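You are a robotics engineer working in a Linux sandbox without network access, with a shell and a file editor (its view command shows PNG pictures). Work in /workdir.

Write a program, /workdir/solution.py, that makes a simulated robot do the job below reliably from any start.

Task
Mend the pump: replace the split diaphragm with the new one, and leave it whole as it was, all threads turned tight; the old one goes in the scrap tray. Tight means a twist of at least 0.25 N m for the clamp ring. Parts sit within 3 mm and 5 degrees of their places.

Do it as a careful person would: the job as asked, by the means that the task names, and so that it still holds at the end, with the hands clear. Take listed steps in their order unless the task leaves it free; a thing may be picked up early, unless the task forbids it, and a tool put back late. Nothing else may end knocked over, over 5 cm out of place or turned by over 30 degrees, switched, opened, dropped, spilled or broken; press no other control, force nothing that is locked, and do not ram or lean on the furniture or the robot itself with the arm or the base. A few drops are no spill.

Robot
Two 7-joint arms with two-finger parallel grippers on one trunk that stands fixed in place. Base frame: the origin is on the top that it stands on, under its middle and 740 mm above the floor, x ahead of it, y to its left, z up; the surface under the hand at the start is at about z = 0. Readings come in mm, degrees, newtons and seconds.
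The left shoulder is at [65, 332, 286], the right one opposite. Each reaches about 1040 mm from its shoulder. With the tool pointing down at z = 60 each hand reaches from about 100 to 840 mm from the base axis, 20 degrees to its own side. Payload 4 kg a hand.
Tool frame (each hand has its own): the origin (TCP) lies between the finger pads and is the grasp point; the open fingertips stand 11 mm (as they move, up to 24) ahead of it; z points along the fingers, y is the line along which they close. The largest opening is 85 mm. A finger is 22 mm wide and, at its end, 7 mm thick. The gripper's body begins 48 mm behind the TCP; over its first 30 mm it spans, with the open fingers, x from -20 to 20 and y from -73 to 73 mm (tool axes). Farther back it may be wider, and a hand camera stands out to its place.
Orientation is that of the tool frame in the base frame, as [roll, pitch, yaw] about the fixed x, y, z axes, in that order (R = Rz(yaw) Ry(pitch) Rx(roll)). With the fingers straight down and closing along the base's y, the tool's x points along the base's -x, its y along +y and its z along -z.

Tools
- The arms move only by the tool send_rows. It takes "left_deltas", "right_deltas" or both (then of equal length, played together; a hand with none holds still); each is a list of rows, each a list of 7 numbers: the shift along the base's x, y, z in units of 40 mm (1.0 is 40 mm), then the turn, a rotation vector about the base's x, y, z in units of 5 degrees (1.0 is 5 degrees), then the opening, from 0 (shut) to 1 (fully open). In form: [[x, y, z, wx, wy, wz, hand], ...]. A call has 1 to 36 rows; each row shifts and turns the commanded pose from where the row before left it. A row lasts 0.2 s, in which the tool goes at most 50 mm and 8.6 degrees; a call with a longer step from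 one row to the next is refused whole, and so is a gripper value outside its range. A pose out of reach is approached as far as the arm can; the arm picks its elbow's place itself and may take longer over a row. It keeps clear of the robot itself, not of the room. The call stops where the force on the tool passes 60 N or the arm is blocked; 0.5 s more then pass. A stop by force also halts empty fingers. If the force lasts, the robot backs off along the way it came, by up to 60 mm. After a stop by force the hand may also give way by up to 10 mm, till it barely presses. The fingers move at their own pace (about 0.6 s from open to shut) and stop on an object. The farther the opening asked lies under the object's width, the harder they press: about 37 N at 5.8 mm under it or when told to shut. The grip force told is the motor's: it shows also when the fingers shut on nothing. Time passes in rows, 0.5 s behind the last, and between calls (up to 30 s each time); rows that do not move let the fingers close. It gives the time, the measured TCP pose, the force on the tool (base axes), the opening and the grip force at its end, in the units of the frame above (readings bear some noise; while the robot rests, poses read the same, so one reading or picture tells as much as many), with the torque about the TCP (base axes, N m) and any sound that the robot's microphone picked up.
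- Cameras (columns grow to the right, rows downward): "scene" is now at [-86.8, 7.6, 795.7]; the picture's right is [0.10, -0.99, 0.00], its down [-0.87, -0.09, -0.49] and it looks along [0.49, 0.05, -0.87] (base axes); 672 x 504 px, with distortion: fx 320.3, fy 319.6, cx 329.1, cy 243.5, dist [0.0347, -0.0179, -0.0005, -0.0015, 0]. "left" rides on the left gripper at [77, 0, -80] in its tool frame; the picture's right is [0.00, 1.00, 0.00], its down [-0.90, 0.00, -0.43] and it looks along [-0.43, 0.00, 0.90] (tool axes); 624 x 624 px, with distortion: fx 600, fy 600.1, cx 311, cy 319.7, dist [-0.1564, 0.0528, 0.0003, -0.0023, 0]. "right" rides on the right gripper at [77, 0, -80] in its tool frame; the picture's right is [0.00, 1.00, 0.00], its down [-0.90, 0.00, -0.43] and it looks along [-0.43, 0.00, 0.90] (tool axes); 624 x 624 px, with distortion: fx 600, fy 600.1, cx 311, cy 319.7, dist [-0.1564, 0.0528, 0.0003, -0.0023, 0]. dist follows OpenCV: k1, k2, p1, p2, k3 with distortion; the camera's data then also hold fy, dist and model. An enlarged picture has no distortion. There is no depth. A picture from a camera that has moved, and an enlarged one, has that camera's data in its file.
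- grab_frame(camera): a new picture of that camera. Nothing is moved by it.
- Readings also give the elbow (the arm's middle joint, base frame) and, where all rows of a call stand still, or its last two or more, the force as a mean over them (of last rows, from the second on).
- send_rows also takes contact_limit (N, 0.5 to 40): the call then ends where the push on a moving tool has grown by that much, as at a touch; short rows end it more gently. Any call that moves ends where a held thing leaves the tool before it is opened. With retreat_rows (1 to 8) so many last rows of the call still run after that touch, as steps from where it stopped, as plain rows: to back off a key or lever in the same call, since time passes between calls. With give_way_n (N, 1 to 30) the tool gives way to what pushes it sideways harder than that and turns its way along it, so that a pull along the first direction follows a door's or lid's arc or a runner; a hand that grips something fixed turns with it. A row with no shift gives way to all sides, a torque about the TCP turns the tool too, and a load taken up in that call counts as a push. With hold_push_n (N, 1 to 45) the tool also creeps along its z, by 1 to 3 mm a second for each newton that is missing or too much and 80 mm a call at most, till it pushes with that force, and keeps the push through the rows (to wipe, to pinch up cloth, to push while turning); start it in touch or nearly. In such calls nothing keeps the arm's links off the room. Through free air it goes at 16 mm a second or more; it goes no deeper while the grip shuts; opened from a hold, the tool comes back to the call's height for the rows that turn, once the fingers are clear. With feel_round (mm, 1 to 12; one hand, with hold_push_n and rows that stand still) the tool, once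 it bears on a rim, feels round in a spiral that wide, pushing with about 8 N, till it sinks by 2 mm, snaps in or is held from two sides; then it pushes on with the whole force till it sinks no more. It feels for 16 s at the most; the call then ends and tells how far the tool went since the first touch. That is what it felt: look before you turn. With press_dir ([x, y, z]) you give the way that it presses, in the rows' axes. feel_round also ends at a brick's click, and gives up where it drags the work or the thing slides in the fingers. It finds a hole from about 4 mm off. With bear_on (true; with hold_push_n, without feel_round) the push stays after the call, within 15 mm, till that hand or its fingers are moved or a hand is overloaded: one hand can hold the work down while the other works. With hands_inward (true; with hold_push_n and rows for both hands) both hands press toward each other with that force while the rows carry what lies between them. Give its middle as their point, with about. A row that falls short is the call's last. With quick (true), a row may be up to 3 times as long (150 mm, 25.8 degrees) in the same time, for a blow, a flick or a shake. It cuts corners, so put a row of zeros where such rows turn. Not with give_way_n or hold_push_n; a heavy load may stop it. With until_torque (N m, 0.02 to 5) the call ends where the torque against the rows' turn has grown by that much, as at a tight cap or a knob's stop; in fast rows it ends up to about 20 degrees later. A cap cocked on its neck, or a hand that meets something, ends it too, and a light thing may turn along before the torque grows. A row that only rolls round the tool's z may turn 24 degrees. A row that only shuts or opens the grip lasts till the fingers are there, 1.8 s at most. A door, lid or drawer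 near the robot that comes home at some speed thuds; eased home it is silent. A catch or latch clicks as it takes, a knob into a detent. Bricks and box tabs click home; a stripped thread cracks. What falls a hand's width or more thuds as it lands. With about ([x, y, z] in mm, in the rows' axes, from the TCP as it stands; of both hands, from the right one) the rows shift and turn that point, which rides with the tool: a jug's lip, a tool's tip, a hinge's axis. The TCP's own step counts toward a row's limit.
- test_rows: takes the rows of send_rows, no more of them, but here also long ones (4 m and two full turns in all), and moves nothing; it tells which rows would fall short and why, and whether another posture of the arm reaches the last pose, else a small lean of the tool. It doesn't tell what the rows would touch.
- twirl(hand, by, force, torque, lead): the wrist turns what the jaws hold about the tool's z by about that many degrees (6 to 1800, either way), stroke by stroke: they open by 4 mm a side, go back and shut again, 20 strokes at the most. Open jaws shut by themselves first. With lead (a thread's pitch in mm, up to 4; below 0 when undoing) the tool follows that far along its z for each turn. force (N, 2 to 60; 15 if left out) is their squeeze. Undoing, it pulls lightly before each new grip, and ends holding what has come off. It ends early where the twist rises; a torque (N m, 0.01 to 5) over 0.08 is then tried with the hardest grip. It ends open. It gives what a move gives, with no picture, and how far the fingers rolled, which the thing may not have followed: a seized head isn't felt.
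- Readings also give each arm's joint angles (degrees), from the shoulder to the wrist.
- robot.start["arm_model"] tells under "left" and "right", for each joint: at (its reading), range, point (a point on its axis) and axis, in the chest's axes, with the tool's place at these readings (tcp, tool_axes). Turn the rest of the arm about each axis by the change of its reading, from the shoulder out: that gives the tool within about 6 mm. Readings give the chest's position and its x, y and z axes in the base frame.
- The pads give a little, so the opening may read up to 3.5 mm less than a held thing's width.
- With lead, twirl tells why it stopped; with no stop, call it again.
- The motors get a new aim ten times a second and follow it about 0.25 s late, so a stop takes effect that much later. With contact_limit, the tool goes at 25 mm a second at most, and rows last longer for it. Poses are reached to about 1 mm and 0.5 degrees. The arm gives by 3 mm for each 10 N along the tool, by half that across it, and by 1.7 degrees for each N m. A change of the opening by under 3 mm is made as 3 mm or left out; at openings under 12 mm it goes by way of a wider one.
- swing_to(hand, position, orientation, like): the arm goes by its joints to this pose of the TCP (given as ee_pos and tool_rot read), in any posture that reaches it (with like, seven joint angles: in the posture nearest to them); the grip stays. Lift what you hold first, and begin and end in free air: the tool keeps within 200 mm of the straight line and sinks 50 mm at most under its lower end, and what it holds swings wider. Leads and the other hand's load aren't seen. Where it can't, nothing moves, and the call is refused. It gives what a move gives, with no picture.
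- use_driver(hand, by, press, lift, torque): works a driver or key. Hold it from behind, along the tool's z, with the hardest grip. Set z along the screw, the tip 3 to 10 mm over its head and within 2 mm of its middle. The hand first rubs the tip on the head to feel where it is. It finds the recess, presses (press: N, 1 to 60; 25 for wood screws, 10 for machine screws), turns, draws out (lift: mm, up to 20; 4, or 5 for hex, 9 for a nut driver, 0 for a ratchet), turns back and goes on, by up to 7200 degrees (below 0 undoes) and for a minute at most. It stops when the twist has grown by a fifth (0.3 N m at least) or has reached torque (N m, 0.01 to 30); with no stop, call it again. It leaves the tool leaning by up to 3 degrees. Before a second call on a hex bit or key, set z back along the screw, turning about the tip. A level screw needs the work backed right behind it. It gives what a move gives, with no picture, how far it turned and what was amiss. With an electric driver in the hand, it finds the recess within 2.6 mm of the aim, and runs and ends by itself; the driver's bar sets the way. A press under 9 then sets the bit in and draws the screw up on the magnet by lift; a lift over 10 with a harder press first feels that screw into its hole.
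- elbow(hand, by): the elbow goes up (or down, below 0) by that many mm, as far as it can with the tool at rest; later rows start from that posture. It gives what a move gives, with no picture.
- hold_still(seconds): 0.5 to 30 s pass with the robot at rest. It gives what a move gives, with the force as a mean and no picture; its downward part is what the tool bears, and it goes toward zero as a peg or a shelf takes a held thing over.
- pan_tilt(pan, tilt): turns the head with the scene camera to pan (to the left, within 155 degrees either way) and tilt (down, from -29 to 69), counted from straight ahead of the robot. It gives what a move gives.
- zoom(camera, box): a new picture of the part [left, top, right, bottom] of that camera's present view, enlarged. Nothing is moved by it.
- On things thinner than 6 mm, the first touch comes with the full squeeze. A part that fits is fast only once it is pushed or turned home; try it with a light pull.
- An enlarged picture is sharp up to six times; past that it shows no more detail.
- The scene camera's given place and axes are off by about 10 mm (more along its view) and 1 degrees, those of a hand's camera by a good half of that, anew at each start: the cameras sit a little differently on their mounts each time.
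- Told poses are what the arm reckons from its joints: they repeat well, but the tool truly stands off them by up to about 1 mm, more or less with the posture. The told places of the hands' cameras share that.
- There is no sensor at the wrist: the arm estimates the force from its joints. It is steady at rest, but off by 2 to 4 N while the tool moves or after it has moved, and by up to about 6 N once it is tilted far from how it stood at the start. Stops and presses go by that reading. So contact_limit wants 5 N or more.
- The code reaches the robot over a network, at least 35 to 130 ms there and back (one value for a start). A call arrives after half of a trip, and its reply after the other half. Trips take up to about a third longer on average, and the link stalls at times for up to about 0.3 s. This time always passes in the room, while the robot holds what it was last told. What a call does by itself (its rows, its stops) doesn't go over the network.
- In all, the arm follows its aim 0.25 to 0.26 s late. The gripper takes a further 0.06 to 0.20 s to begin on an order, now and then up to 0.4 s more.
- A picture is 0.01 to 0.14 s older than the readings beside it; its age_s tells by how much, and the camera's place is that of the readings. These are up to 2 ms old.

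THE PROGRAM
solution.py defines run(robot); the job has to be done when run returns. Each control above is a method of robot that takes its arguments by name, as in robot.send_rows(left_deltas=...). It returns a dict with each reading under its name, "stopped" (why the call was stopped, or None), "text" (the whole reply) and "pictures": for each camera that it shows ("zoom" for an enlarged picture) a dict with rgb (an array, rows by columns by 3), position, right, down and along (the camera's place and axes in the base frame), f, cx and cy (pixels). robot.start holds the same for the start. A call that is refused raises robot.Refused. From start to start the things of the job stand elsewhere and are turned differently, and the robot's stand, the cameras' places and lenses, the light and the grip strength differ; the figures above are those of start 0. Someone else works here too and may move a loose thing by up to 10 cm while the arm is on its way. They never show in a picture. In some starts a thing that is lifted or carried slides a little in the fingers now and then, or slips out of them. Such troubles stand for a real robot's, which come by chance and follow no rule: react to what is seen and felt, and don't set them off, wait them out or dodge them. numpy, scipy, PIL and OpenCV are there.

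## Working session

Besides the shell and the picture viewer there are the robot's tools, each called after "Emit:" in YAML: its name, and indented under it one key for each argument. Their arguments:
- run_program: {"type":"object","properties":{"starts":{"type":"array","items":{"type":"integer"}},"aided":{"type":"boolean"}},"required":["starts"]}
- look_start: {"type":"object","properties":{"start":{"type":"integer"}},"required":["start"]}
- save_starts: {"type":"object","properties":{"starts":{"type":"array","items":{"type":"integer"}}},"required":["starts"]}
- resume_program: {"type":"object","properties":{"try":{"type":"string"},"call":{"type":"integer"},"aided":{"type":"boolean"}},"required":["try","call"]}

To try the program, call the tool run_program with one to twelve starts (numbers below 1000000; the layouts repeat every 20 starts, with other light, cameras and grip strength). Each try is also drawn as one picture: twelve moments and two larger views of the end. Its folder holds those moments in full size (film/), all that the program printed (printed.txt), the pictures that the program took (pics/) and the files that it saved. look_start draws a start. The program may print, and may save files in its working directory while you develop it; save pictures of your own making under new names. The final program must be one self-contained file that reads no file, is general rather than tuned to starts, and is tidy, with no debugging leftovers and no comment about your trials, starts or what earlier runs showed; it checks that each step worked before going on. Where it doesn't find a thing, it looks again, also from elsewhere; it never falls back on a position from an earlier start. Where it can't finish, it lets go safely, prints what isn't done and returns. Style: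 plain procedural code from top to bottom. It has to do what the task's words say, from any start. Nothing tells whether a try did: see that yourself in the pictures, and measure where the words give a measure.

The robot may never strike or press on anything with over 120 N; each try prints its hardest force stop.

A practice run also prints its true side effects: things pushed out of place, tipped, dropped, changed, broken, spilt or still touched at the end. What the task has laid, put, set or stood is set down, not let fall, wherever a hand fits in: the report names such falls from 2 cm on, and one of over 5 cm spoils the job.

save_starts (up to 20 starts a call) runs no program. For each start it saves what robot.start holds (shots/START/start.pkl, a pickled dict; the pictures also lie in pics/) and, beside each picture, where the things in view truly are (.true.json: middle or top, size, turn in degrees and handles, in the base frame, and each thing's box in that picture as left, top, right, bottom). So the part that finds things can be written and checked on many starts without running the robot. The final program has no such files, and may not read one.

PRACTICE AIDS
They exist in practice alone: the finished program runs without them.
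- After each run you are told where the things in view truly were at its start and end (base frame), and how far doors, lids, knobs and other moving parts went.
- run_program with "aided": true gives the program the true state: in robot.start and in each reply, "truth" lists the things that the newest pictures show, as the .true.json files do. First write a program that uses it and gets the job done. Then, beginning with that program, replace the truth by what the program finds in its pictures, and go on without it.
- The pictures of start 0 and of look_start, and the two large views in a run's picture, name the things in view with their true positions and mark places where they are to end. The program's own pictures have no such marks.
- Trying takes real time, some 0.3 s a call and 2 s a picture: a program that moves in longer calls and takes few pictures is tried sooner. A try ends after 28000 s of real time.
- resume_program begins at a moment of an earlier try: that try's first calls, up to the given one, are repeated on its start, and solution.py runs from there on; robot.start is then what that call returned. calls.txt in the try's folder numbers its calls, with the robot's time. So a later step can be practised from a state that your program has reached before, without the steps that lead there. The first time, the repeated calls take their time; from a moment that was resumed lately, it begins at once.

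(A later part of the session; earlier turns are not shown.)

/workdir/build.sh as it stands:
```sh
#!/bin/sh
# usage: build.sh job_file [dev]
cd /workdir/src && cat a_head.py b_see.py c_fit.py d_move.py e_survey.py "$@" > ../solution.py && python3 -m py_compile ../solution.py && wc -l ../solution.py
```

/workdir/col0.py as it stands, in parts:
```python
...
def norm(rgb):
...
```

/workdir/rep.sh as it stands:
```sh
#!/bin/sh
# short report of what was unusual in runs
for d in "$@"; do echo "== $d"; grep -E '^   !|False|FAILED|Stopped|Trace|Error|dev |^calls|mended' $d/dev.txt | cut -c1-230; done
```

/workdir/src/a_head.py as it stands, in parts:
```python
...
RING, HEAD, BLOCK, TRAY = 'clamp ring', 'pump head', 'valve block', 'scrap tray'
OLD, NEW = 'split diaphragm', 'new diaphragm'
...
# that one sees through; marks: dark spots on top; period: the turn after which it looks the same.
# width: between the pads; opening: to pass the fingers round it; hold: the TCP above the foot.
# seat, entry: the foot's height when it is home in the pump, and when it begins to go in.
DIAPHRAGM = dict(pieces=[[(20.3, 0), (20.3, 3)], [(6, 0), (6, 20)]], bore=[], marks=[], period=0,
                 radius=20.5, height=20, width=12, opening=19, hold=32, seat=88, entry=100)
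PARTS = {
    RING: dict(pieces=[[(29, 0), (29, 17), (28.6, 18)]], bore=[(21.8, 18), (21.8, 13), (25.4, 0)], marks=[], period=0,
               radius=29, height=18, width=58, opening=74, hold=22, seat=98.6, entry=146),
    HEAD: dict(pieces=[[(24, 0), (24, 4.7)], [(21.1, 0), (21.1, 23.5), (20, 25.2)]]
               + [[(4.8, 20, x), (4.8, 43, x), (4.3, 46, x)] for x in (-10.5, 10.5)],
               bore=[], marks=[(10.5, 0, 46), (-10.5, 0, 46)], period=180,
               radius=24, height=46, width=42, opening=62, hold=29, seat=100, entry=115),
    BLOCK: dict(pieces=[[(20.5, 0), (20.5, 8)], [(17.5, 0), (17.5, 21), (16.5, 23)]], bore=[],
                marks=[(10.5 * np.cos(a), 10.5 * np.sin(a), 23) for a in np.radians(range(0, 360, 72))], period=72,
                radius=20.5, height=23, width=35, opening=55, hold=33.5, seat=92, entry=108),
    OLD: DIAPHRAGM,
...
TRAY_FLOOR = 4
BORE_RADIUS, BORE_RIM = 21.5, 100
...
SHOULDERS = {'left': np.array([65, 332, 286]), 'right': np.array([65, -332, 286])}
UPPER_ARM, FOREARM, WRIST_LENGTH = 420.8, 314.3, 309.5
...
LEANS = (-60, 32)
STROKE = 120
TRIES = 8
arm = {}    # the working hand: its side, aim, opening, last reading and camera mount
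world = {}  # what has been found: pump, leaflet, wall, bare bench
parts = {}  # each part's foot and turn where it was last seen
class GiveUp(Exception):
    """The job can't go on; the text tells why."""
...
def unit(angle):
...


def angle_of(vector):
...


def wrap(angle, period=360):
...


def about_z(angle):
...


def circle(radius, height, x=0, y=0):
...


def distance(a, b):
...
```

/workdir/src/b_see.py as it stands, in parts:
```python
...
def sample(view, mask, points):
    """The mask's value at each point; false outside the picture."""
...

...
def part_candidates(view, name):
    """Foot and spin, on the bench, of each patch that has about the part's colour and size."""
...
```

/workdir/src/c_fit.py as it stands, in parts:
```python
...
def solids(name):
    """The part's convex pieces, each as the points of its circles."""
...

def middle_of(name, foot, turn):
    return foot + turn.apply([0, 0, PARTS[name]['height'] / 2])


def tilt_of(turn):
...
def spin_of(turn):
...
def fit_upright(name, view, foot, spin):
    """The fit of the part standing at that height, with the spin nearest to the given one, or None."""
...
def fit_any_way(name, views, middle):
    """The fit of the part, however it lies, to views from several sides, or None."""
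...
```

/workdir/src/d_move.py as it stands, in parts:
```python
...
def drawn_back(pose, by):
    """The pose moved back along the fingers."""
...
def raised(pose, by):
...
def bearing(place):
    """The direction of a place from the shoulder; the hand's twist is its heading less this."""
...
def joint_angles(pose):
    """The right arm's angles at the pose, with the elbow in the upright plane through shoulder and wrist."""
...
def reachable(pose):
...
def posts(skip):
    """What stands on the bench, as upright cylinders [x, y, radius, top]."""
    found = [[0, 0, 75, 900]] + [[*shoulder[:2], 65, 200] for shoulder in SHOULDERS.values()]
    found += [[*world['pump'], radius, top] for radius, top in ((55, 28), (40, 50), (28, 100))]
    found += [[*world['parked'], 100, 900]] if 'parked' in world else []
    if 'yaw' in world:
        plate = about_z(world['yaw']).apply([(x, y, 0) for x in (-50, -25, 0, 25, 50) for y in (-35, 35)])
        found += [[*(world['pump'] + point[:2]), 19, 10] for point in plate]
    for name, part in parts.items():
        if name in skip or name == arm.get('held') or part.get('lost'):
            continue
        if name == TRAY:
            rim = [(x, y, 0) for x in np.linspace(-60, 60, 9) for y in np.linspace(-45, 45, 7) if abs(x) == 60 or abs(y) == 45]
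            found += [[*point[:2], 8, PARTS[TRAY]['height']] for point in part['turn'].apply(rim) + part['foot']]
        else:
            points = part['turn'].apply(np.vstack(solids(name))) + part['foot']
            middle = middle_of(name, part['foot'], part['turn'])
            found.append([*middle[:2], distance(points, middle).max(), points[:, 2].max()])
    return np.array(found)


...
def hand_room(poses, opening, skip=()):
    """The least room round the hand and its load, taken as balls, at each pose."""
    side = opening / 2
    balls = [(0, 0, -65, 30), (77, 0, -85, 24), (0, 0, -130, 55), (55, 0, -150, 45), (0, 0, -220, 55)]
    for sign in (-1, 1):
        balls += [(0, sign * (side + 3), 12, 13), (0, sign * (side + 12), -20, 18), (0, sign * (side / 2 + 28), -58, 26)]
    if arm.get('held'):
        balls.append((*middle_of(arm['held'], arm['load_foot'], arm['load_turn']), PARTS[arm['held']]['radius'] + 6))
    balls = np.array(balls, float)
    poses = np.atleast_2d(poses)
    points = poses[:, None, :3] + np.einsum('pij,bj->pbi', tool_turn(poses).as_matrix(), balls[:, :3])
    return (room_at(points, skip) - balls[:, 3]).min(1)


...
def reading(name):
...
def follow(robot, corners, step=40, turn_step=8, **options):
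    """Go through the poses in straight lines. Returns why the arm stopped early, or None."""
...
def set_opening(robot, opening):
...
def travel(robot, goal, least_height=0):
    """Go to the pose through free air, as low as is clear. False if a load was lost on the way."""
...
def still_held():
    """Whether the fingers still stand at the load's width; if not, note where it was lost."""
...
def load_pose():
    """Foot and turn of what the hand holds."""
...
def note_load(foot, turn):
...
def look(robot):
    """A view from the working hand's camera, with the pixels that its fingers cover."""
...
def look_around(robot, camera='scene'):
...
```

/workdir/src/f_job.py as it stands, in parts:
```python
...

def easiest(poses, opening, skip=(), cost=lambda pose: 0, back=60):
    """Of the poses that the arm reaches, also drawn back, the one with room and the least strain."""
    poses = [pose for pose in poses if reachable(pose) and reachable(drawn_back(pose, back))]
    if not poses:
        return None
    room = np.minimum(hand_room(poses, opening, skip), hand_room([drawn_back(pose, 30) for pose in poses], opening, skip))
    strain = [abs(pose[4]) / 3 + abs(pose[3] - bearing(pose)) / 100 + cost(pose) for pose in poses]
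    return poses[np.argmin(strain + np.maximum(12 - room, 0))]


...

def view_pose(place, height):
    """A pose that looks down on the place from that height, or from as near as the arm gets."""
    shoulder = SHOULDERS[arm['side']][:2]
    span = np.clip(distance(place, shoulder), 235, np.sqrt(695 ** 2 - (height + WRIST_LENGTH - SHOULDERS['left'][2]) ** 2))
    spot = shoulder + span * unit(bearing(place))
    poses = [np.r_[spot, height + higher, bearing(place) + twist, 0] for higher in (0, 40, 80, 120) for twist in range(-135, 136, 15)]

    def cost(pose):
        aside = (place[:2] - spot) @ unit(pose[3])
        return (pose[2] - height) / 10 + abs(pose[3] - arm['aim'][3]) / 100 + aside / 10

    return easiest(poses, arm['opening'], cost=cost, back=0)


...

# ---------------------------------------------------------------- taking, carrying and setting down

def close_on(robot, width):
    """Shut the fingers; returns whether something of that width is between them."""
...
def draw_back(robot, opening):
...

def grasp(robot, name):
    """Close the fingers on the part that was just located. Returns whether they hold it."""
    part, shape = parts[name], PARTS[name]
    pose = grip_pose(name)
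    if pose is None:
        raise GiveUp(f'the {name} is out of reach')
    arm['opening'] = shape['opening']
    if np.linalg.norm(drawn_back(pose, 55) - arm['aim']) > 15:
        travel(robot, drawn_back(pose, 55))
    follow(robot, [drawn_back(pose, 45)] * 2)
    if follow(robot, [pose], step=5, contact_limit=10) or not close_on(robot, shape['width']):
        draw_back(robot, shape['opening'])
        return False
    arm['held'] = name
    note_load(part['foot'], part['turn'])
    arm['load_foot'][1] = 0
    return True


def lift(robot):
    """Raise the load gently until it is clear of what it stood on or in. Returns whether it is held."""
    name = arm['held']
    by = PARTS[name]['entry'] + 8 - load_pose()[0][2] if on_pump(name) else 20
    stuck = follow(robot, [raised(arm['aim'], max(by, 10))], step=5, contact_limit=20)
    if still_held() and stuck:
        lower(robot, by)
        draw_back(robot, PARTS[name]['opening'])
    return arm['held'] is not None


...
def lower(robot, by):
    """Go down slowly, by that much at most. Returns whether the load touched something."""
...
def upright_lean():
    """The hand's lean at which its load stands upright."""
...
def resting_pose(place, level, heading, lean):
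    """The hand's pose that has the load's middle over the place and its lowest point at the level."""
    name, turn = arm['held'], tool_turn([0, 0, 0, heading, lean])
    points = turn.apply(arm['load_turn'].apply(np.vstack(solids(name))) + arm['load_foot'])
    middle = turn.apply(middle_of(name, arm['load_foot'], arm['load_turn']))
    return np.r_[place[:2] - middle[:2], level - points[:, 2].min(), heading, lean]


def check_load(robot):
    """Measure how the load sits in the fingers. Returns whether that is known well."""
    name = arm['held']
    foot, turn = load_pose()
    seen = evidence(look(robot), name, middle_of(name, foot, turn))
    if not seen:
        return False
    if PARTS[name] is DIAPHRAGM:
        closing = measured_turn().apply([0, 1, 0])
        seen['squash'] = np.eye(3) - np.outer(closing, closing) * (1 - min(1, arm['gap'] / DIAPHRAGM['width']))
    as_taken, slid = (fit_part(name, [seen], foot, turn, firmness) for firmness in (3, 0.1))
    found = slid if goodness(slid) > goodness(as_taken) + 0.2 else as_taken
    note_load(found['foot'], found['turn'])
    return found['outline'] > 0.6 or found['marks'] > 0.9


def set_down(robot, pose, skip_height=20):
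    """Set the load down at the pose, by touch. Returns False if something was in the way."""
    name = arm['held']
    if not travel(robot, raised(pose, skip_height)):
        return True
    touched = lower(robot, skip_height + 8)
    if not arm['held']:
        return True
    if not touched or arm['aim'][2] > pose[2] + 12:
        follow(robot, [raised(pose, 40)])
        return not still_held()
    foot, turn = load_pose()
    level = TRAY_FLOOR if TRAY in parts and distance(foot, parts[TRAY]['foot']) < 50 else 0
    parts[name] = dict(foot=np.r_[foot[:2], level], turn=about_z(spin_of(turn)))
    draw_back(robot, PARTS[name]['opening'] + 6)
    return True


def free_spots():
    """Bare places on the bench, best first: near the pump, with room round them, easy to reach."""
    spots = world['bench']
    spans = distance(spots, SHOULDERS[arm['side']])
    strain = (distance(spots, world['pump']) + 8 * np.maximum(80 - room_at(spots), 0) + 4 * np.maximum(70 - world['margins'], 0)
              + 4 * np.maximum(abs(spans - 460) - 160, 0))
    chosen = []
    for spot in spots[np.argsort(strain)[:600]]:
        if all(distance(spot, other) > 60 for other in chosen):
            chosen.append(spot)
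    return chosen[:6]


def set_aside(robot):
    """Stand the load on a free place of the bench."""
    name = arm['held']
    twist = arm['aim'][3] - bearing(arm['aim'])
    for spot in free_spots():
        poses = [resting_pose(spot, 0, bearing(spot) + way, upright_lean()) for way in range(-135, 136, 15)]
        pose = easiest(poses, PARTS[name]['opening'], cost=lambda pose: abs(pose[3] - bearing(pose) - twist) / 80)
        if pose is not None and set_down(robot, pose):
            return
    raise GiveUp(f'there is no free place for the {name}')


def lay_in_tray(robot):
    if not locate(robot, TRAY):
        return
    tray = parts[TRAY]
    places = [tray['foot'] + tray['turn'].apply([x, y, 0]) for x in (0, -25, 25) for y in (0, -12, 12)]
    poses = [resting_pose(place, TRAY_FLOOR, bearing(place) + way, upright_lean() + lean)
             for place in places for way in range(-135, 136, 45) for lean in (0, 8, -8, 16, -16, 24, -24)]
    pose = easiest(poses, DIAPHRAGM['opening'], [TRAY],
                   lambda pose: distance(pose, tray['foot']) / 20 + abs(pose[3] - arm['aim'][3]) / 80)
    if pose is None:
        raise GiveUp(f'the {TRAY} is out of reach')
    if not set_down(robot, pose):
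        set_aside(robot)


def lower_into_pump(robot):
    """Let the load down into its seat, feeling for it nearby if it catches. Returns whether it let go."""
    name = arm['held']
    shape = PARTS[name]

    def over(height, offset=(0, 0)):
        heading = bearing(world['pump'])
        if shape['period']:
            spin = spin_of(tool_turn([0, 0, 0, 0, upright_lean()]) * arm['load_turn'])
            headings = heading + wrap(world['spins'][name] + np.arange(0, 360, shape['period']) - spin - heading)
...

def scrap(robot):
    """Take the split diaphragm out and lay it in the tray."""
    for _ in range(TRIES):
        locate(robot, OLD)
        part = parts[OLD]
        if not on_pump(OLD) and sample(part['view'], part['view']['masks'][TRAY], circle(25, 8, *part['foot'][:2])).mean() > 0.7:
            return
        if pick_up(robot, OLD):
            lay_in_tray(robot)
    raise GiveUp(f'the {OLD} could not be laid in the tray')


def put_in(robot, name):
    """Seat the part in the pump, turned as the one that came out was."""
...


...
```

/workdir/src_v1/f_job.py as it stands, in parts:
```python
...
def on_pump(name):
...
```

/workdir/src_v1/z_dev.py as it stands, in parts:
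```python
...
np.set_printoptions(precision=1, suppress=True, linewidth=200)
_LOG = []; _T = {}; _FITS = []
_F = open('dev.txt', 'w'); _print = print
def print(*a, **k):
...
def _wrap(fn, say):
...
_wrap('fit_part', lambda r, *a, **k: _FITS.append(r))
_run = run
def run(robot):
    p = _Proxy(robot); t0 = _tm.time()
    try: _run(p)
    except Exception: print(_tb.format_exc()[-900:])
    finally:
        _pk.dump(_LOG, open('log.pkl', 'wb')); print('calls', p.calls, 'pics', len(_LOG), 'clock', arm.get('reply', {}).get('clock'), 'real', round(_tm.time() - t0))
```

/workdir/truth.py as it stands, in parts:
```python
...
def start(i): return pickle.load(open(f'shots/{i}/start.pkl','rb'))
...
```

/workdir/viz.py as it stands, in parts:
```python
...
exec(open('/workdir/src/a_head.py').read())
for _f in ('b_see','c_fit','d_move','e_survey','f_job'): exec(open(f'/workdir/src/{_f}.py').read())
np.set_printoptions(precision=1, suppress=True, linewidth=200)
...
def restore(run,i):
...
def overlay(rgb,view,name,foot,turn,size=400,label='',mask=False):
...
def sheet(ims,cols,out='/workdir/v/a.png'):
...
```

```bash
cd /workdir; python3 - <<'EOF'
def sub(path, old, new):
    s=open(path).read()
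    assert s.count(old)==1, (path, old[:60], s.count(old))
    open(path,'w').write(s.replace(old,new))
def between(path, a, b, new):
    s=open(path).read()
    i=s.index(a); j=s.index(b,i)
    open(path,'w').write(s[:i]+new+s[j:])
A,B,C,D,E,F=[f'src/{n}.py' for n in ('a_head','b_see','c_fit','d_move','e_survey','f_job')]
sub(D,"(55, 0, -150, 45), (0, 0, -220, 55)]","(55, 0, -150, 45), (0, 0, -220, 55), (0, 0, -310, 60)]")
between(F,"def easiest(","def view_pose(",'''def tipped(name):
    return tilt_of(parts[name]['turn']) > 12


def easiest(poses, opening, skip=(), cost=lambda pose: 0, back=60, least_room=0):
    """Of the poses that the arm reaches, also drawn back, the one with room and the least strain, or None."""
    poses = [pose for pose in poses if reachable(pose) and reachable(drawn_back(pose, back))]
    if not poses:
        return None
    room = np.minimum(hand_room(poses, opening, skip), hand_room([drawn_back(pose, 30) for pose in poses], opening, skip))
    strain = [abs(pose[4]) / 3 + abs(pose[3] - bearing(pose)) / 100 + cost(pose) for pose in poses]
    best = np.argmin(strain + np.maximum(12 - room, 0) + 1000 * (room < least_room))
    return poses[best] if room[best] >= least_room else None


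def finger_depth(lean):
    """How far the fingers reach under the TCP."""
    return 23 * np.cos(np.radians(lean)) + 11 * abs(np.sin(np.radians(lean)))


def grip_size(name):
    """The part's width between the pads and the opening to pass round it; a tipped part is taken by its rim."""
    shape = PARTS[name]
    return (2 * shape['radius'], 2 * shape['radius'] + 18) if tipped(name) else (shape['width'], shape['opening'])


def upright_grip(name):
    """The best pose in which to take a standing part, or None."""
    part, shape = parts[name], PARTS[name]
    pinch = part['foot'] + [0, 0, shape['hold'] - 15]
    spin = spin_of(part['turn'])
    headings = bearing(pinch) + wrap(spin + np.arange(0, 360, 15) - bearing(pinch))
    poses = [drawn_back(np.r_[pinch + [0, 0, abs(lean) / 15], heading, lean], 15)
             for lean in (0, 10, -10, 20, -20, 30, -30, -40) for heading in headings]

    def cost(pose):
        if name == RING and on_pump(RING):
            return abs(pose[3] - bearing(pose) + STROKE) / 20
        at_pump = wrap(pose[3] + world['spins'].get(name, spin) - spin - bearing(world['pump']))
        barbs_hidden = name == HEAD and abs(wrap(pose[3] - spin + 90, 180)) > 5
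        return 1.5 * barbs_hidden + (abs(at_pump) / 100 + 5 * (abs(at_pump) > 135) if shape['period'] else 0)

    return easiest(poses, shape['opening'], [name], cost, least_room=-25)


def tipped_grip(name):
    """The pose in which to take a tipped part so that leaning the hand rights it best, or None."""
    part = parts[name]
    axis = part['turn'].apply([0, 0, 1])
    pinch = part['foot'] + axis * PARTS[name]['rim']
    floor = max(0, points_of(name, part['foot'], part['turn'])[:, 2].min())
    ways = angle_of(axis) + np.arange(0, 360, 15 if tilt_of(part['turn']) > 170 else 180)
    poses = [drawn_back(np.r_[pinch, heading, lean], 13) for heading in bearing(pinch) + wrap(ways - bearing(pinch))
             for lean in np.arange(LEANS[1], LEANS[0], -8)]
    for pose in poses:
        pose[2] = max(pose[2], floor + 3 + finger_depth(pose[4]))

    def cost(pose):
        lean = wrap(pose[4] - np.degrees(np.arctan2(axis[:2] @ unit(pose[3]), axis[2])))
        return max(abs(lean - np.clip(lean, *LEANS)), 15) / 2

    return easiest(poses, grip_size(name)[1], [name], cost, least_room=-25)


''')
between(F,"def view_pose(","# ---------------------------------------------------------------- taking",'''def view_pose(place, height, twist=None):
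    """A pose that looks down on the place from that height, or from as near as the arm gets; or None."""
    shoulder = SHOULDERS[arm['side']][:2]
    span = np.clip(distance(place, shoulder), 235, np.sqrt(695 ** 2 - (height + WRIST_LENGTH - SHOULDERS['left'][2]) ** 2))
    spot = shoulder + span * unit(bearing(place))
    heading = arm['aim'][3] if twist is None else bearing(place) + twist
    poses = [np.r_[spot, height + higher, bearing(place) + way, 0] for higher in (0, 40, 80, 120) for way in range(-135, 136, 15)]

    def cost(pose):
        aside = (place[:2] - spot) @ unit(pose[3])
        return (pose[2] - height) / 10 + abs(pose[3] - heading) / (100 if twist is None else 10) + aside / 10

    return easiest(poses, arm['opening'], cost=cost, back=0)


def look_from(robot, pose):
    """The view from the pose; None if the hand can't get there or loses its load on the way."""
    try:
        return look(robot) if pose is not None and travel(robot, pose) else None
    except GiveUp:
        return None


def believable(name, found):
    """Whether the fit of a standing part is good enough to go by."""
    if found is None:
        return False
    if PARTS[name]['marks']:
        return found['marks'] > 0.7 and found['outline'] > 0.45
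    return found['outline'] > (0.5 if name == TRAY else 0.65 if found['foot'][2] > 50 else 0.85)


def look_closely(robot, name):
    """Go over where the part is thought to be and measure it. Returns whether it is there."""
    for _ in range(3):
        part = parts[name]
        pose = None if name == TRAY else upright_grip(name)
        pose = None if pose is None else drawn_back(pose, 55)
        if pose is None or hand_room(pose, 85)[0] < 0:
            pose = view_pose(part['foot'], part['foot'][2] + 140)
        view = look_from(robot, pose)
        if not view:
            return False
        if name == OLD and on_pump(OLD):
            stem = circle(3, DIAPHRAGM['seat'] + DIAPHRAGM['height'], *world['pump'])
            if sample(view, view['masks'][OLD] & (view['light'] > -0.6), stem).mean() > 0.8:
                return True
        spin = spin_of(part['turn'])
        found = fit_upright(name, view, part['foot'], spin)
        if not believable(name, found):
            feet = [foot for foot, _ in part_candidates(view, name) if not claimed(foot, name)][:3]
            fits = (fit_upright(name, view, foot, spin) for foot in feet)
            found = next((fit for fit in fits if believable(name, fit)), None) or found
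        if not believable(name, found):
            return bool(found) and name != TRAY and look_from_all_sides(robot, name)
        parts[name] = dict(found, view=view)
        if distance(found['foot'], part['foot']) < (25 if name == TRAY else 10):
            break
    return True


def look_from_all_sides(robot, name):
    """Measure a part that does not stand as expected. Returns whether it is there."""
    middle = middle_of(name, parts[name]['foot'], parts[name]['turn'])
    twists = np.array([120, 0, -120]) * (1 if arm['aim'][3] > bearing(arm['aim']) else -1)
    views = [view for view in (look_from(robot, view_pose(middle, middle[2] + 110, twist)) for twist in twists) if view]
    found = fit_any_way(name, views, middle)
    if not found or found['outline'] < 0.62:
        return False
    parts[name] = dict(found, view=views[-1])
    return True


def claimed(foot, name):
    """Whether another part of much the same colour is known to be there."""
    other = parts.get({OLD: BLOCK, BLOCK: OLD}.get(name))
    return bool(other) and not other.get('lost') and np.linalg.norm(other['foot'] - foot) < 25


def guesses(robot, name):
    """Feet where the part may be: where it was, then what wider and wider looks turn up."""
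    last = parts.get(name)
    if last and not last.get('lost'):
        yield last['foot']
    centre = last['foot'] if last else np.r_[world['pump'], 0]
    spots = world['bench'][(world['bench'][:, :2] % 170 == 0).all(1)]
    spots = spots[(distance(spots, SHOULDERS[arm['side']]) < 800) & (distance(spots, world['pump']) < 600)]
    pump_top = np.vstack([circle(radius, BORE_RIM + 4, *world['pump']) for radius in (8, 17, 25)])
    tried = []
    for count, spot in enumerate([centre] + sorted(spots, key=lambda spot: distance(spot, centre))):
        views = [look_from(robot, view_pose(spot, 250)), look_around(robot) if count in (1, 4) else None]
        feet = [foot for view in views if view for foot, _ in part_candidates(view, name)]
        if name != TRAY and views[0] and sample(views[0], views[0]['masks'][name], pump_top).mean() > 0.15:
            feet.append(np.r_[world['pump'], PARTS[name]['seat']])
        feet = [foot for foot in feet if not claimed(foot, name) and sum(distance(foot, other) < 25 for other in tried) < 2]
        for foot in sorted(feet, key=lambda foot: distance(foot, centre))[:3]:
            tried.append(foot)
            yield foot


def locate(robot, name):
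    """Find the part and measure it from close by."""
    if not arm['held'] and arm['opening'] < 85:
        set_opening(robot, 85)
    spin = spin_of(parts[name]['turn']) if name in parts else 0
    for foot in guesses(robot, name):
        parts[name] = dict(foot=foot, turn=about_z(spin))
        if look_closely(robot, name):
            return
        parts[name]['lost'] = True
    raise GiveUp(f'the {name} was not found')


''')
between(F,"def grasp(","def lift(",'''def grasp(robot, name):
    """Close the fingers on the part that was just located. Returns whether they hold it."""
    pose = tipped_grip(name) if tipped(name) else upright_grip(name)
    if pose is None:
        raise GiveUp(f'the {name} is out of reach')
    width, arm['opening'] = grip_size(name)
    if np.linalg.norm(drawn_back(pose, 55) - arm['aim']) > 15:
        travel(robot, drawn_back(pose, 55))
    follow(robot, [drawn_back(pose, 45)] * 2)
    if follow(robot, [pose], step=5, contact_limit=10) or not close_on(robot, width):
        draw_back(robot, grip_size(name)[1])
        return False
    arm['held'] = name
    note_load(parts[name]['foot'], parts[name]['turn'])
    arm['load_foot'][1] = 0
    return True


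''')
sub(F,"""        lower(robot, by)
        draw_back(robot, PARTS[name]['opening'])""","""        lower(robot, by)
        draw_back(robot, arm['gap'] + 16)""")
sub(F,"""    points = turn.apply(arm['load_turn'].apply(np.vstack(solids(name))) + arm['load_foot'])
    middle = turn.apply(middle_of(name, arm['load_foot'], arm['load_turn']))
    return np.r_[place[:2] - middle[:2], level - points[:, 2].min(), heading, lean]""","""    depth = -turn.apply(points_of(name, arm['load_foot'], arm['load_turn']))[:, 2].min()
    middle = turn.apply(middle_of(name, arm['load_foot'], arm['load_turn']))
    return np.r_[place[:2] - middle[:2], level + depth, heading, lean]""")
sub(F,"found['marks'] > 0.9","found['marks'] > 0.55")
between(F,"def set_down(","def free_spots(",'''def set_down(robot, pose, level):
    """Set the load down at the pose, by touch. Returns whether it was set down there."""
    name = arm['held']
    pose = np.r_[pose[:2], max(pose[2], level + finger_depth(pose[4]) - 3), pose[3:]]
    if not travel(robot, raised(pose, 20)):
        return False
    if not lower(robot, 28) or arm['aim'][2] > pose[2] + 12:
        follow(robot, [raised(pose, 40)])
        still_held()
        return False
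    foot, turn = load_pose()
    parts[name] = dict(foot=np.r_[middle_of(name, foot, turn)[:2], level], turn=about_z(spin_of(turn)))
    draw_back(robot, arm['gap'] + 20)
    return True


''')
between(F,"def set_aside(","def lower_into_pump(",'''def set_aside(robot):
    """Stand the load on a free place of the bench, as upright as the hand can lean."""
    name = arm['held']
    twist = arm['aim'][3] - bearing(arm['aim'])
    lean = np.clip(upright_lean(), *LEANS)

    def cost(pose):
        wanted = np.copysign(90, twist) if abs(lean) > 25 else twist
        return abs(pose[4] - lean) + abs(pose[3] - bearing(pose) - wanted) / 80

    for share in (1, 0.7, 0.4):
        for spot in free_spots():
            poses = [resting_pose(spot, 0, bearing(spot) + way, lean * share) for way in range(-135, 136, 15)]
            pose = easiest(poses, arm['gap'] + 20, cost=cost)
            if pose is not None and (set_down(robot, pose, 0) or not arm['held']):
                return
    raise GiveUp(f'there is no free place for the {name}')


def lay_in_tray(robot):
    """Lay the load on the tray's floor. Returns whether it was laid there."""
    locate(robot, TRAY)
    if not arm['held']:
        return False
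    tray = parts[TRAY]
    places = [tray['foot'] + tray['turn'].apply([x, y, 0]) for x in (0, -25, 25) for y in (0, -12, 12)]
    poses = [resting_pose(place, TRAY_FLOOR, bearing(place) + way, upright_lean() + lean)
             for place in places for way in range(-135, 136, 45) for lean in (0, 8, -8, 16, -16, 24, -24, -32, -40)]
    pose = easiest(poses, DIAPHRAGM['opening'], [TRAY],
                   lambda pose: distance(pose, tray['foot']) / 20 + abs(pose[3] - arm['aim'][3]) / 80)
    if pose is None:
        raise GiveUp(f'the {TRAY} is out of reach')
    return set_down(robot, pose, TRAY_FLOOR)


''')
between(F,"def scrap(","def put_in(",'''def in_tray(name):
    part = parts[name]
    around = circle(25, TRAY_FLOOR + 4, *middle_of(name, part['foot'], part['turn'])[:2])
    return not on_pump(name) and sample(part['view'], part['view']['masks'][TRAY], around).mean() > 0.7


def scrap(robot):
    """Take the split diaphragm out and lay it in the tray."""
    laid = False
    for attempt in range(TRIES):
        locate(robot, OLD)
        if in_tray(OLD) and (laid or attempt > TRIES / 2):
            return
        laid = pick_up(robot, OLD) and abs(upright_lean()) < 35 and lay_in_tray(robot)
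        if arm['held']:
            set_aside(robot)
    raise GiveUp(f'the {OLD} could not be laid in the tray')


''')
sub(C,"def middle_of(","""def points_of(name, foot, turn):
    return turn.apply(np.vstack(solids(name))) + foot


def middle_of(""")
sub(D,"points = part['turn'].apply(np.vstack(solids(name))) + part['foot']","points = points_of(name, part['foot'], part['turn'])")
sub(A,"hold=32, seat=88","hold=32, rim=1.5, seat=88")
sub(A,"hold=22, seat","hold=22, rim=9, seat")
sub(A,"hold=29, seat","hold=29, rim=7, seat")
sub(A,"hold=33.5, seat","hold=33.5, rim=8, seat")
sub(A,"hold: the TCP above the foot.\n","hold: the TCP above the foot.\n# rim: where along its axis a tipped part is pinched.\n")
Z='src/z_dev.py'
sub(Z,"_run = run\n",'''_wrap('look_from_all_sides', lambda r, rb, n: f"{n} {r} fits {[(round(float(f['outline']), 2), round(float(f['marks']), 1), round(float(tilt_of(f['turn'])))) for f in _FITS[-6:]]}")
_wrap('set_down', lambda r, rb, p, l: f"{r} pose {p} j {reading('joint angles')} model {joint_angles(p)}")
_DROP = {}
_pick = pick_up
def pick_up(robot, name):
    ok = _pick(robot, name)
    _DROP.setdefault(('n', name), 0); _DROP['n', name] += 1
    if ok and _DROP.get(name) == _DROP['n', name]:
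        rng = _DROP['rng']; kind = rng.choice(_KINDS)
        if kind == 'tip':
            spots = free_spots(); rng.shuffle(spots)
            lean = -rng.uniform(75, 115)
            cands = [np.r_[s[:2], 75, bearing(s) + w, l] for l in (lean, -85, -70) for s in spots for w in rng.permutation([-90, 90, -60, 60, -120, 120])]
            pose = next((p for p in cands if reachable(p) and hand_room(p, 60)[0] > 15), None)
        elif kind == 'pump':
            pose = np.r_[world['pump'] + rng.uniform(10, 75) * unit(rng.uniform(0, 360)), PARTS[name]['entry'] + 14 + PARTS[name]['hold'], bearing(world['pump']) + rng.uniform(-120, 120), 0]
        if pose is not None and travel(robot, pose, 110):
            o = arm['opening']; set_opening(robot, arm['gap'] + 14); follow(robot, [arm['aim']] * 4); set_opening(robot, o)
            print('[dev drop]', name, kind, pose, still_held())
            follow(robot, [np.r_[arm['aim'][:2], max(arm['aim'][2], 150), arm['aim'][3], 0]])
        return arm['held'] is not None
    return ok
_run = run
''')
sub(Z,"t0 = _tm.time()\n","""t0 = _tm.time()
    rng = _DROP['rng'] = np.random.default_rng(_SEED + int(abs(sum(robot.start['left_ee_pos']) + sum(robot.start['right_ee_pos'])) * 10))
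    for n in (RING, HEAD, BLOCK, OLD, NEW):
        if rng.random() < _PDROP: _DROP[n] = 1 if n in (OLD, NEW) else int(rng.integers(1, 3))
""")
sub(Z,"_LOG = [];","_SEED = 0; _PDROP = 0; _KINDS = ['tip']\n_LOG = [];")
EOF
./build.sh f_job.py z_dev.py
cat > t9.py <<'EOF'
from viz import *
import time
views=[]
for i in (24,25,27,28,30):
    e,rgb,view,T=restore('015_start1',i); print(i,e['cam'],arm['aim']); views.append((rgb,view))
t=time.time()
f=fit_any_way(HEAD,[v for r,v in views[:3]],np.array([485,-330,23.]))
print(time.time()-t,f['foot'],tilt_of(f['turn']),f['outline'],middle_of(HEAD,f['foot'],f['turn']))
parts[HEAD]=f; p=tipped_grip(HEAD); print(p,joint_angles(p),hand_room(p,66,[HEAD]))
EOF
python3 t9.py
```

```text
1486 ../solution.py
24 right [ 539.8 -330.4  250.     0.2    0. ]
25 right [ 480.1 -326.4   84.   -29.6    0. ]
27 scene [ 510. -340.  250.  -16.    0.]
28 right [ 480.9 -325.3   84.   -29.6    0. ]
30 right [ 680.  -340.   250.   -30.7    0. ]Traceback (most recent call last):
  File "/workdir/t9.py", line 7, in <module>
    f=fit_any_way(HEAD,[v for r,v in views[:3]],np.array([485,-330,23.]))
  File "<string>", line 162, in fit_any_way
  File "<string>", line 162, in <genexpr>
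  File "<string>", line 61, in evidence
KeyError: 'fingers'
```

```bash
cd /workdir; sed -i 's/(24,25,27,28,30)/(24,25,30)/' t9.py; cat >> t9.py <<'EOF'
sheet([overlay(r,v,HEAD,f['foot'],f['turn']) for r,v in views],3)
EOF
python3 t9.py; wc -l src/*.py
```

```text
24 right [ 539.8 -330.4  250.     0.2    0. ]
25 right [ 480.1 -326.4   84.   -29.6    0. ]
30 right [ 680.  -340.   250.   -30.7    0. ]
2.4781835079193115 [ 476.7 -302.9   24.7] 100.35704459033448 0.8041666666666667 [ 481.3 -325.1   20.6]
[ 479.2 -314.9   35.3  -78.1   24. ] [-13.6  44.    0.  105.3  30.8  45.8 -39.9] [5.6]
   90 src/a_head.py
  167 src/b_see.py
  180 src/c_fit.py
  257 src/d_move.py
  158 src/e_survey.py
  540 src/f_job.py
    3 src/x_cal.py
   94 src/z_dev.py
 1489 total
```

View /workdir/v/a.png

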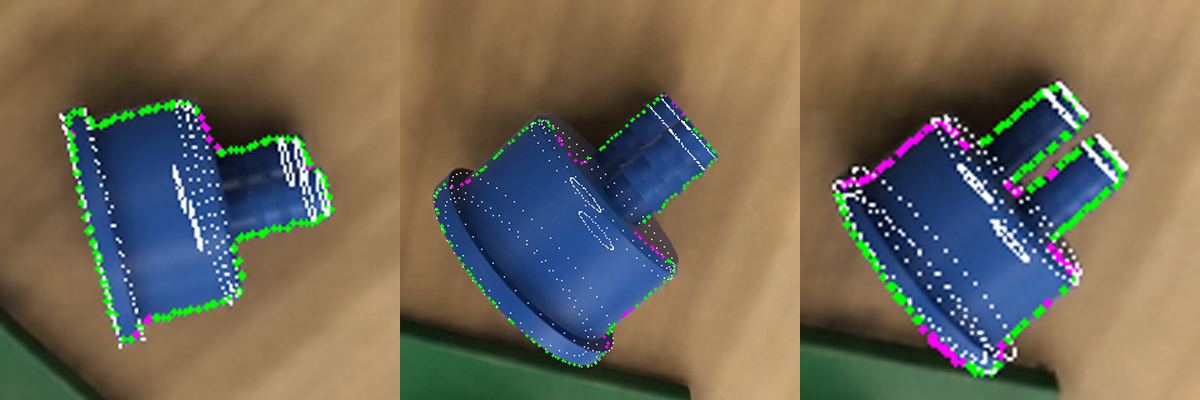

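Emit:
run_program:
  starts: [22,23,25,27,29,30,33,34,35,36,37,38]
  aided: true

```text
start 22: the program ran to its end; ended at 366 s after 188 calls; force stops 0; side effects: none; picture: runs/016_start22/film.png
truly, at the start (base frame, mm): new diaphragm middle [488.0, -369.0, 10.0], turned -27.0 degrees; pump head middle [332.0, -233.0, 123.0], turned -45.0 degrees; clamp ring middle [332.0, -233.0, 101.0], turned -45.0 degrees; scrap tray inside top [163.0, -21.0, 4.0], turned -45.0 degrees; pump leaflet middle [558.0, -123.0, 133.0], turned -43.0 degrees
truly, at the end (base frame, mm): new diaphragm middle [488.0, -369.0, 10.0], turned -27.0 degrees; valve block middle [531.0, -461.0, 12.0], turned -84.0 degrees; pump head middle [411.0, -340.0, 23.0], turned -76.0 degrees; clamp ring middle [410.0, -441.0, 9.0], turned 43.0 degrees; split diaphragm middle [172.0, -11.0, 14.0], turned 176.0 degrees; scrap tray inside top [163.0, -21.0, 4.0], turned -45.0 degrees; scrap tray middle [163.0, -21.0, 13.0], turned -45.0 degrees; pump leaflet middle [558.0, -123.0, 133.0], turned -43.0 degrees
Stopped: the split diaphragm could not be laid in the tray. Not done: lay the split diaphragm in the scrap tray; put in the new diaphragm; put in the valve block; put in the pump head; put in the clamp ring; tighten the clamp ring.
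calls 188 pics 29 clock 365.9 real 368

start 23: the program ran to its end; ended at 454 s after 198 calls; force stops 0; side effects: none; picture: runs/016_start23/film.png
truly, at the start (base frame, mm): new diaphragm middle [142.0, -170.0, 10.0], turned 120.0 degrees; pump head middle [270.0, -150.0, 123.0], turned -90.0 degrees; clamp ring middle [270.0, -150.0, 101.0], turned -90.0 degrees; scrap tray inside top [300.0, 120.0, 4.0], turned -90.0 degrees; pump leaflet middle [500.0, -229.0, 133.0], turned -98.0 degrees; scrap tray middle [300.0, 120.0, 13.0], turned -90.0 degrees
truly, at the end (base frame, mm): pump head middle [270.0, -150.0, 123.0], turned -90.0 degrees; clamp ring middle [270.0, -150.0, 101.0], turned 21.0 degrees; split diaphragm middle [301.0, 96.0, 14.0], turned -75.0 degrees; scrap tray inside top [300.0, 120.0, 4.0], turned -90.0 degrees; pump leaflet middle [500.0, -229.0, 133.0], turned -98.0 degrees; scrap tray middle [300.0, 120.0, 13.0], turned -90.0 degrees
The pump is mended.
calls 198 pics 31 clock 453.5 real 467

start 25: the program ran to its end; ended at 463 s after 210 calls; force stops 0; side effects: none; picture: runs/016_start25/film.png
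truly, at the start (base frame, mm): new diaphragm middle [389.0, -280.0, 10.0], turned -83.0 degrees; pump head middle [332.0, -163.0, 123.0], turned -45.0 degrees; clamp ring middle [332.0, -163.0, 101.0], turned -45.0 degrees; scrap tray inside top [163.0, 49.0, 4.0], turned -45.0 degrees; pump leaflet middle [595.0, -69.0, 133.0], turned -60.0 degrees
truly, at the end (base frame, mm): new diaphragm middle [333.0, -162.0, 98.0], turned -53.0 degrees; pump head middle [332.0, -162.0, 123.0], turned -45.0 degrees; clamp ring middle [332.0, -163.0, 101.0], turned 68.0 degrees; split diaphragm middle [163.0, 51.0, 14.0], turned 1.0 degrees; scrap tray inside top [163.0, 50.0, 4.0], turned -45.0 degrees; pump leaflet middle [595.0, -69.0, 133.0], turned -60.0 degrees; scrap tray middle [163.0, 50.0, 13.0], turned -45.0 degrees
The pump is mended.
calls 210 pics 32 clock 462.8 real 498

start 27: the program ran to its end; ended at 369 s after 190 calls; force stops 0; side effects: none; picture: runs/016_start27/film.png
truly, at the start (base frame, mm): new diaphragm middle [398.0, -155.0, 10.0], turned -89.0 degrees; pump head middle [438.0, -269.0, 123.0], turned -45.0 degrees; clamp ring middle [438.0, -269.0, 101.0], turned -45.0 degrees; scrap tray inside top [269.0, -57.0, 4.0], turned -45.0 degrees; pump leaflet middle [619.0, -82.0, 133.0], turned -50.0 degrees; scrap tray middle [269.0, -57.0, 13.0], turned -45.0 degrees
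truly, at the end (base frame, mm): new diaphragm middle [398.0, -155.0, 10.0], turned -89.0 degrees; valve block middle [541.0, -480.0, 12.0], turned -77.0 degrees; pump head middle [440.0, -431.0, 23.0], turned -75.0 degrees; clamp ring middle [540.0, -370.0, 9.0], turned 55.0 degrees; split diaphragm middle [270.0, -56.0, 14.0], turned -7.0 degrees; scrap tray inside top [269.0, -57.0, 4.0], turned -45.0 degrees; scrap tray middle [269.0, -57.0, 13.0], turned -45.0 degrees; pump leaflet middle [619.0, -82.0, 133.0], turned -50.0 degrees
Stopped: the split diaphragm could not be laid in the tray. Not done: lay the split diaphragm in the scrap tray; put in the new diaphragm; put in the valve block; put in the pump head; put in the clamp ring; tighten the clamp ring.
calls 190 pics 29 clock 368.8 real 371

start 29: the program ran to its end; ended at 484 s after 232 calls; force stops 0; side effects: none; picture: runs/016_start29/film.png
truly, at the start (base frame, mm): new diaphragm middle [136.0, -181.0, 10.0], turned 61.0 degrees; pump head middle [270.0, -150.0, 123.0], turned -90.0 degrees; clamp ring middle [270.0, -150.0, 101.0], turned -90.0 degrees; scrap tray inside top [300.0, 120.0, 4.0], turned -90.0 degrees; pump leaflet middle [519.0, -46.0, 133.0], turned -79.0 degrees; scrap tray middle [300.0, 120.0, 13.0], turned -90.0 degrees
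truly, at the end (base frame, mm): pump head middle [270.0, -149.0, 123.0], turned -90.0 degrees; clamp ring middle [270.0, -150.0, 101.0], turned 20.0 degrees; split diaphragm middle [301.0, 95.0, 14.0], turned -75.0 degrees; scrap tray inside top [300.0, 120.0, 4.0], turned -90.0 degrees; pump leaflet middle [519.0, -46.0, 133.0], turned -79.0 degrees; scrap tray middle [300.0, 120.0, 13.0], turned -90.0 degrees
The pump is mended.
calls 232 pics 32 clock 484.1 real 526

start 30: the program ran to its end; ended at 455 s after 181 calls; force stops 0; side effects: none; picture: runs/016_start30/film.png
truly, at the start (base frame, mm): new diaphragm middle [240.0, -89.0, 10.0], turned 113.0 degrees; pump head middle [270.0, 50.0, 123.0], turned -90.0 degrees; clamp ring middle [270.0, 50.0, 101.0], turned -90.0 degrees; scrap tray inside top [300.0, 320.0, 4.0], turned -90.0 degrees; pump leaflet middle [498.0, 151.0, 133.0], turned -83.0 degrees; scrap tray middle [300.0, 320.0, 13.0], turned -90.0 degrees
truly, at the end (base frame, mm): new diaphragm middle [240.0, -89.0, 10.0], turned 113.0 degrees; valve block middle [330.0, -130.0, 12.0], turned -90.0 degrees; pump head middle [430.0, -74.0, 21.0], turned -153.0 degrees; clamp ring middle [139.0, -69.0, 9.0], turned 7.0 degrees; split diaphragm middle [298.0, 319.0, 14.0], turned -34.0 degrees; scrap tray inside top [300.0, 320.0, 4.0], turned -90.0 degrees; scrap tray middle [300.0, 320.0, 13.0], turned -90.0 degrees; pump leaflet middle [498.0, 151.0, 133.0], turned -83.0 degrees
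Stopped: the new diaphragm was not found. Not done: put in the new diaphragm; put in the valve block; put in the pump head; put in the clamp ring; tighten the clamp ring.
calls 181 pics 58 clock 454.6 real 420

start 33: the program ran to its end; ended at 474 s after 217 calls; force stops 0; side effects: none; picture: runs/016_start33/film.png
truly, at the start (base frame, mm): new diaphragm middle [370.0, -355.0, 10.0], turned 75.0 degrees; pump head middle [368.0, -198.0, 123.0], turned -45.0 degrees; clamp ring middle [368.0, -198.0, 101.0], turned -45.0 degrees; scrap tray inside top [198.0, 14.0, 4.0], turned -45.0 degrees; pump leaflet middle [534.0, -135.0, 133.0], turned -45.0 degrees; scrap tray middle [198.0, 14.0, 13.0], turned -45.0 degrees
truly, at the end (base frame, mm): pump head middle [368.0, -198.0, 123.0], turned -45.0 degrees; clamp ring middle [368.0, -198.0, 101.0], turned 61.0 degrees; split diaphragm middle [199.0, 16.0, 14.0], turned -6.0 degrees; scrap tray inside top [198.0, 14.0, 4.0], turned -45.0 degrees; pump leaflet middle [534.0, -135.0, 133.0], turned -45.0 degrees; scrap tray middle [198.0, 14.0, 13.0], turned -45.0 degrees
The pump is mended.
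calls 217 pics 33 clock 473.6 real 491

start 34: the program ran to its end; ended at 458 s after 204 calls; force stops 0; side effects: none; picture: runs/016_start34/film.png
truly, at the start (base frame, mm): new diaphragm middle [350.0, -284.0, 10.0], turned 42.0 degrees; pump head middle [270.0, -150.0, 123.0], turned -90.0 degrees; clamp ring middle [270.0, -150.0, 101.0], turned -90.0 degrees; scrap tray inside top [300.0, 120.0, 4.0], turned -90.0 degrees; pump leaflet middle [530.0, -26.0, 133.0], turned -96.0 degrees; scrap tray middle [300.0, 120.0, 13.0], turned -90.0 degrees
truly, at the end (base frame, mm): pump head middle [270.0, -150.0, 123.0], turned -92.0 degrees; clamp ring middle [270.0, -150.0, 101.0], turned 4.0 degrees; split diaphragm middle [300.0, 121.0, 14.0], turned -72.0 degrees; scrap tray inside top [300.0, 120.0, 4.0], turned -90.0 degrees; pump leaflet middle [530.0, -26.0, 133.0], turned -96.0 degrees; scrap tray middle [300.0, 120.0, 13.0], turned -90.0 degrees; fuse block middle [325.0, 688.0, 9.0], turned -90.0 degrees
The pump is mended.
calls 204 pics 32 clock 458.4 real 473

start 35: the program ran to its end; ended at 502 s after 222 calls; force stops 0; side effects: none; picture: runs/016_start35/film.png
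truly, at the start (base frame, mm): new diaphragm middle [266.0, -322.0, 10.0], turned 105.0 degrees; pump head middle [368.0, -269.0, 123.0], turned -45.0 degrees; clamp ring middle [368.0, -269.0, 101.0], turned -45.0 degrees; scrap tray inside top [198.0, -57.0, 4.0], turned -45.0 degrees; pump leaflet middle [535.0, -168.0, 133.0], turned -58.0 degrees; scrap tray middle [198.0, -57.0, 13.0], turned -45.0 degrees
truly, at the end (base frame, mm): pump head middle [368.0, -269.0, 123.0], turned -45.0 degrees; clamp ring middle [368.0, -269.0, 101.0], turned 64.0 degrees; split diaphragm middle [197.0, -58.0, 14.0], turned 5.0 degrees; scrap tray inside top [198.0, -57.0, 4.0], turned -45.0 degrees; pump leaflet middle [535.0, -168.0, 133.0], turned -58.0 degrees; scrap tray middle [198.0, -57.0, 13.0], turned -45.0 degrees
The pump is mended.
calls 222 pics 34 clock 502.2 real 518

start 36: the program ran to its end; ended at 456 s after 204 calls; force stops 0; side effects: none; picture: runs/016_start36/film.png
truly, at the start (base frame, mm): new diaphragm middle [430.0, -425.0, 10.0], turned -30.0 degrees; pump head middle [438.0, -269.0, 123.0], turned -45.0 degrees; clamp ring middle [438.0, -269.0, 101.0], turned -45.0 degrees; scrap tray inside top [269.0, -57.0, 4.0], turned -45.0 degrees; pump leaflet middle [574.0, -53.0, 133.0], turned -43.0 degrees; scrap tray middle [269.0, -57.0, 13.0], turned -45.0 degrees
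truly, at the end (base frame, mm): pump head middle [438.0, -269.0, 123.0], turned -45.0 degrees; clamp ring middle [438.0, -269.0, 101.0], turned 62.0 degrees; split diaphragm middle [270.0, -56.0, 14.0], turned -7.0 degrees; scrap tray inside top [269.0, -57.0, 4.0], turned -45.0 degrees; pump leaflet middle [574.0, -53.0, 133.0], turned -43.0 degrees; scrap tray middle [269.0, -57.0, 13.0], turned -45.0 degrees
The pump is mended.
calls 204 pics 32 clock 456.1 real 481

start 37: the program ran to its end; ended at 691 s after 436 calls; force stops 0; side effects: none; picture: runs/016_start37/film.png
truly, at the start (base frame, mm): new diaphragm middle [274.0, -25.0, 10.0], turned 134.0 degrees; pump head middle [270.0, -150.0, 123.0], turned -90.0 degrees; clamp ring middle [270.0, -150.0, 101.0], turned -90.0 degrees; scrap tray inside top [300.0, 120.0, 4.0], turned -90.0 degrees; pump leaflet middle [544.0, -43.0, 133.0], turned -89.0 degrees; scrap tray middle [300.0, 120.0, 13.0], turned -90.0 degrees
truly, at the end (base frame, mm): pump head middle [270.0, -150.0, 123.0], turned -89.0 degrees; clamp ring middle [270.0, -150.0, 101.0], turned 15.0 degrees; split diaphragm middle [312.0, 94.0, 14.0], turned -74.0 degrees; scrap tray inside top [300.0, 120.0, 4.0], turned -90.0 degrees; pump leaflet middle [544.0, -43.0, 133.0], turned -89.0 degrees; scrap tray middle [300.0, 120.0, 13.0], turned -90.0 degrees
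The pump is mended.
calls 436 pics 31 clock 690.5 real 904

start 38: the program ran to its end; ended at 448 s after 201 calls; force stops 0; side effects: none; picture: runs/016_start38/film.png
truly, at the start (base frame, mm): new diaphragm middle [421.0, -221.0, 10.0], turned 50.0 degrees; pump head middle [332.0, -163.0, 123.0], turned -45.0 degrees; clamp ring middle [332.0, -163.0, 101.0], turned -45.0 degrees; scrap tray inside top [163.0, 49.0, 4.0], turned -45.0 degrees; pump leaflet middle [552.0, -65.0, 133.0], turned -49.0 degrees
truly, at the end (base frame, mm): new diaphragm middle [332.0, -163.0, 98.0], turned 77.0 degrees; pump head middle [332.0, -163.0, 123.0], turned -45.0 degrees; clamp ring middle [332.0, -163.0, 101.0], turned 70.0 degrees; split diaphragm middle [164.0, 51.0, 14.0], turned 1.0 degrees; scrap tray inside top [163.0, 50.0, 4.0], turned -45.0 degrees; pump leaflet middle [552.0, -65.0, 133.0], turned -49.0 degrees; scrap tray middle [163.0, 50.0, 13.0], turned -45.0 degrees
The pump is mended.
calls 201 pics 33 clock 447.6 real 477
```

```bash
cd /workdir; ./rep.sh runs/016_* | grep -v '^calls' | cut -c1-200 | head -90
```

```text
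== runs/016_start22
Stopped: the split diaphragm could not be laid in the tray. Not done: lay the split diaphragm in the scrap tray; put in the new diaphragm; put in the valve block; put in the pump head; put in the clam
== runs/016_start23
The pump is mended.
== runs/016_start25
The pump is mended.
== runs/016_start27
Stopped: the split diaphragm could not be laid in the tray. Not done: lay the split diaphragm in the scrap tray; put in the new diaphragm; put in the valve block; put in the pump head; put in the clam
== runs/016_start29
The pump is mended.
== runs/016_start30
   ! 70 send_rows ['heard: thud']
   !stop 70 stopped in row 10 (left hand): the held thing left the tool; the commanded pose is now the measured one
[70|12] set_down False pose [ 330.  -120.1   28.8  -74.6    0.4] j [55.4 37.7 -5.9 82.6  4.1 60.3 12.7] model [-59.7  47.8   0.   89.2   0.1  43.3 -14.8]
[119|27] look_from_all_sides new diaphragm False fits [(0.32, 0.0, 33), (0.32, 0.0, 33), (0.28, 0.0, 72), (0.32, 0.0, 142), (0.35, 0.0, 135), (0.32, 0.0, 142)]
[119|27] look_closely new diaphragm FAILED
[129|32] look_from_all_sides new diaphragm False fits [(0.45, 0.0, 53), (0.45, 0.0, 53), (0.26, 0.0, 90), (0.46, 0.0, 127), (0.46, 0.0, 127), (0.46, 0.0, 127)]
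[129|32] look_closely new diaphragm FAILED
[140|38] look_from_all_sides new diaphragm False fits [(0.39, 0.0, 42), (0.45, 0.0, 49), (0.45, 0.0, 49), (0.48, 0.0, 130), (0.48, 0.0, 130), (0.48, 0.0, 130)]
[140|38] look_closely new diaphragm FAILED
[155|46] look_from_all_sides new diaphragm False fits [(0.36, 0.0, 50), (0.34, 0.0, 58), (0.28, 0.0, 86), (0.29, 0.0, 120), (0.27, 0.0, 120), (0.35, 0.0, 131)]
[155|46] look_closely new diaphragm FAILED
   ! 168 send_rows ['left hand out of reach, approached as far as the arm can: row 18 (row 18: the arm would meet the other arm; short by 24.0 mm and 2.0 degrees)']
Stopped: the new diaphragm was not found. Not done: put in the new diaphragm; put in the valve block; put in the pump head; put in the clamp ring; tighten the clamp ring.
== runs/016_start33
The pump is mended.
== runs/016_start34
The pump is mended.
== runs/016_start35
The pump is mended.
== runs/016_start36
The pump is mended.
== runs/016_start37
The pump is mended.
== runs/016_start38
The pump is mended.
```

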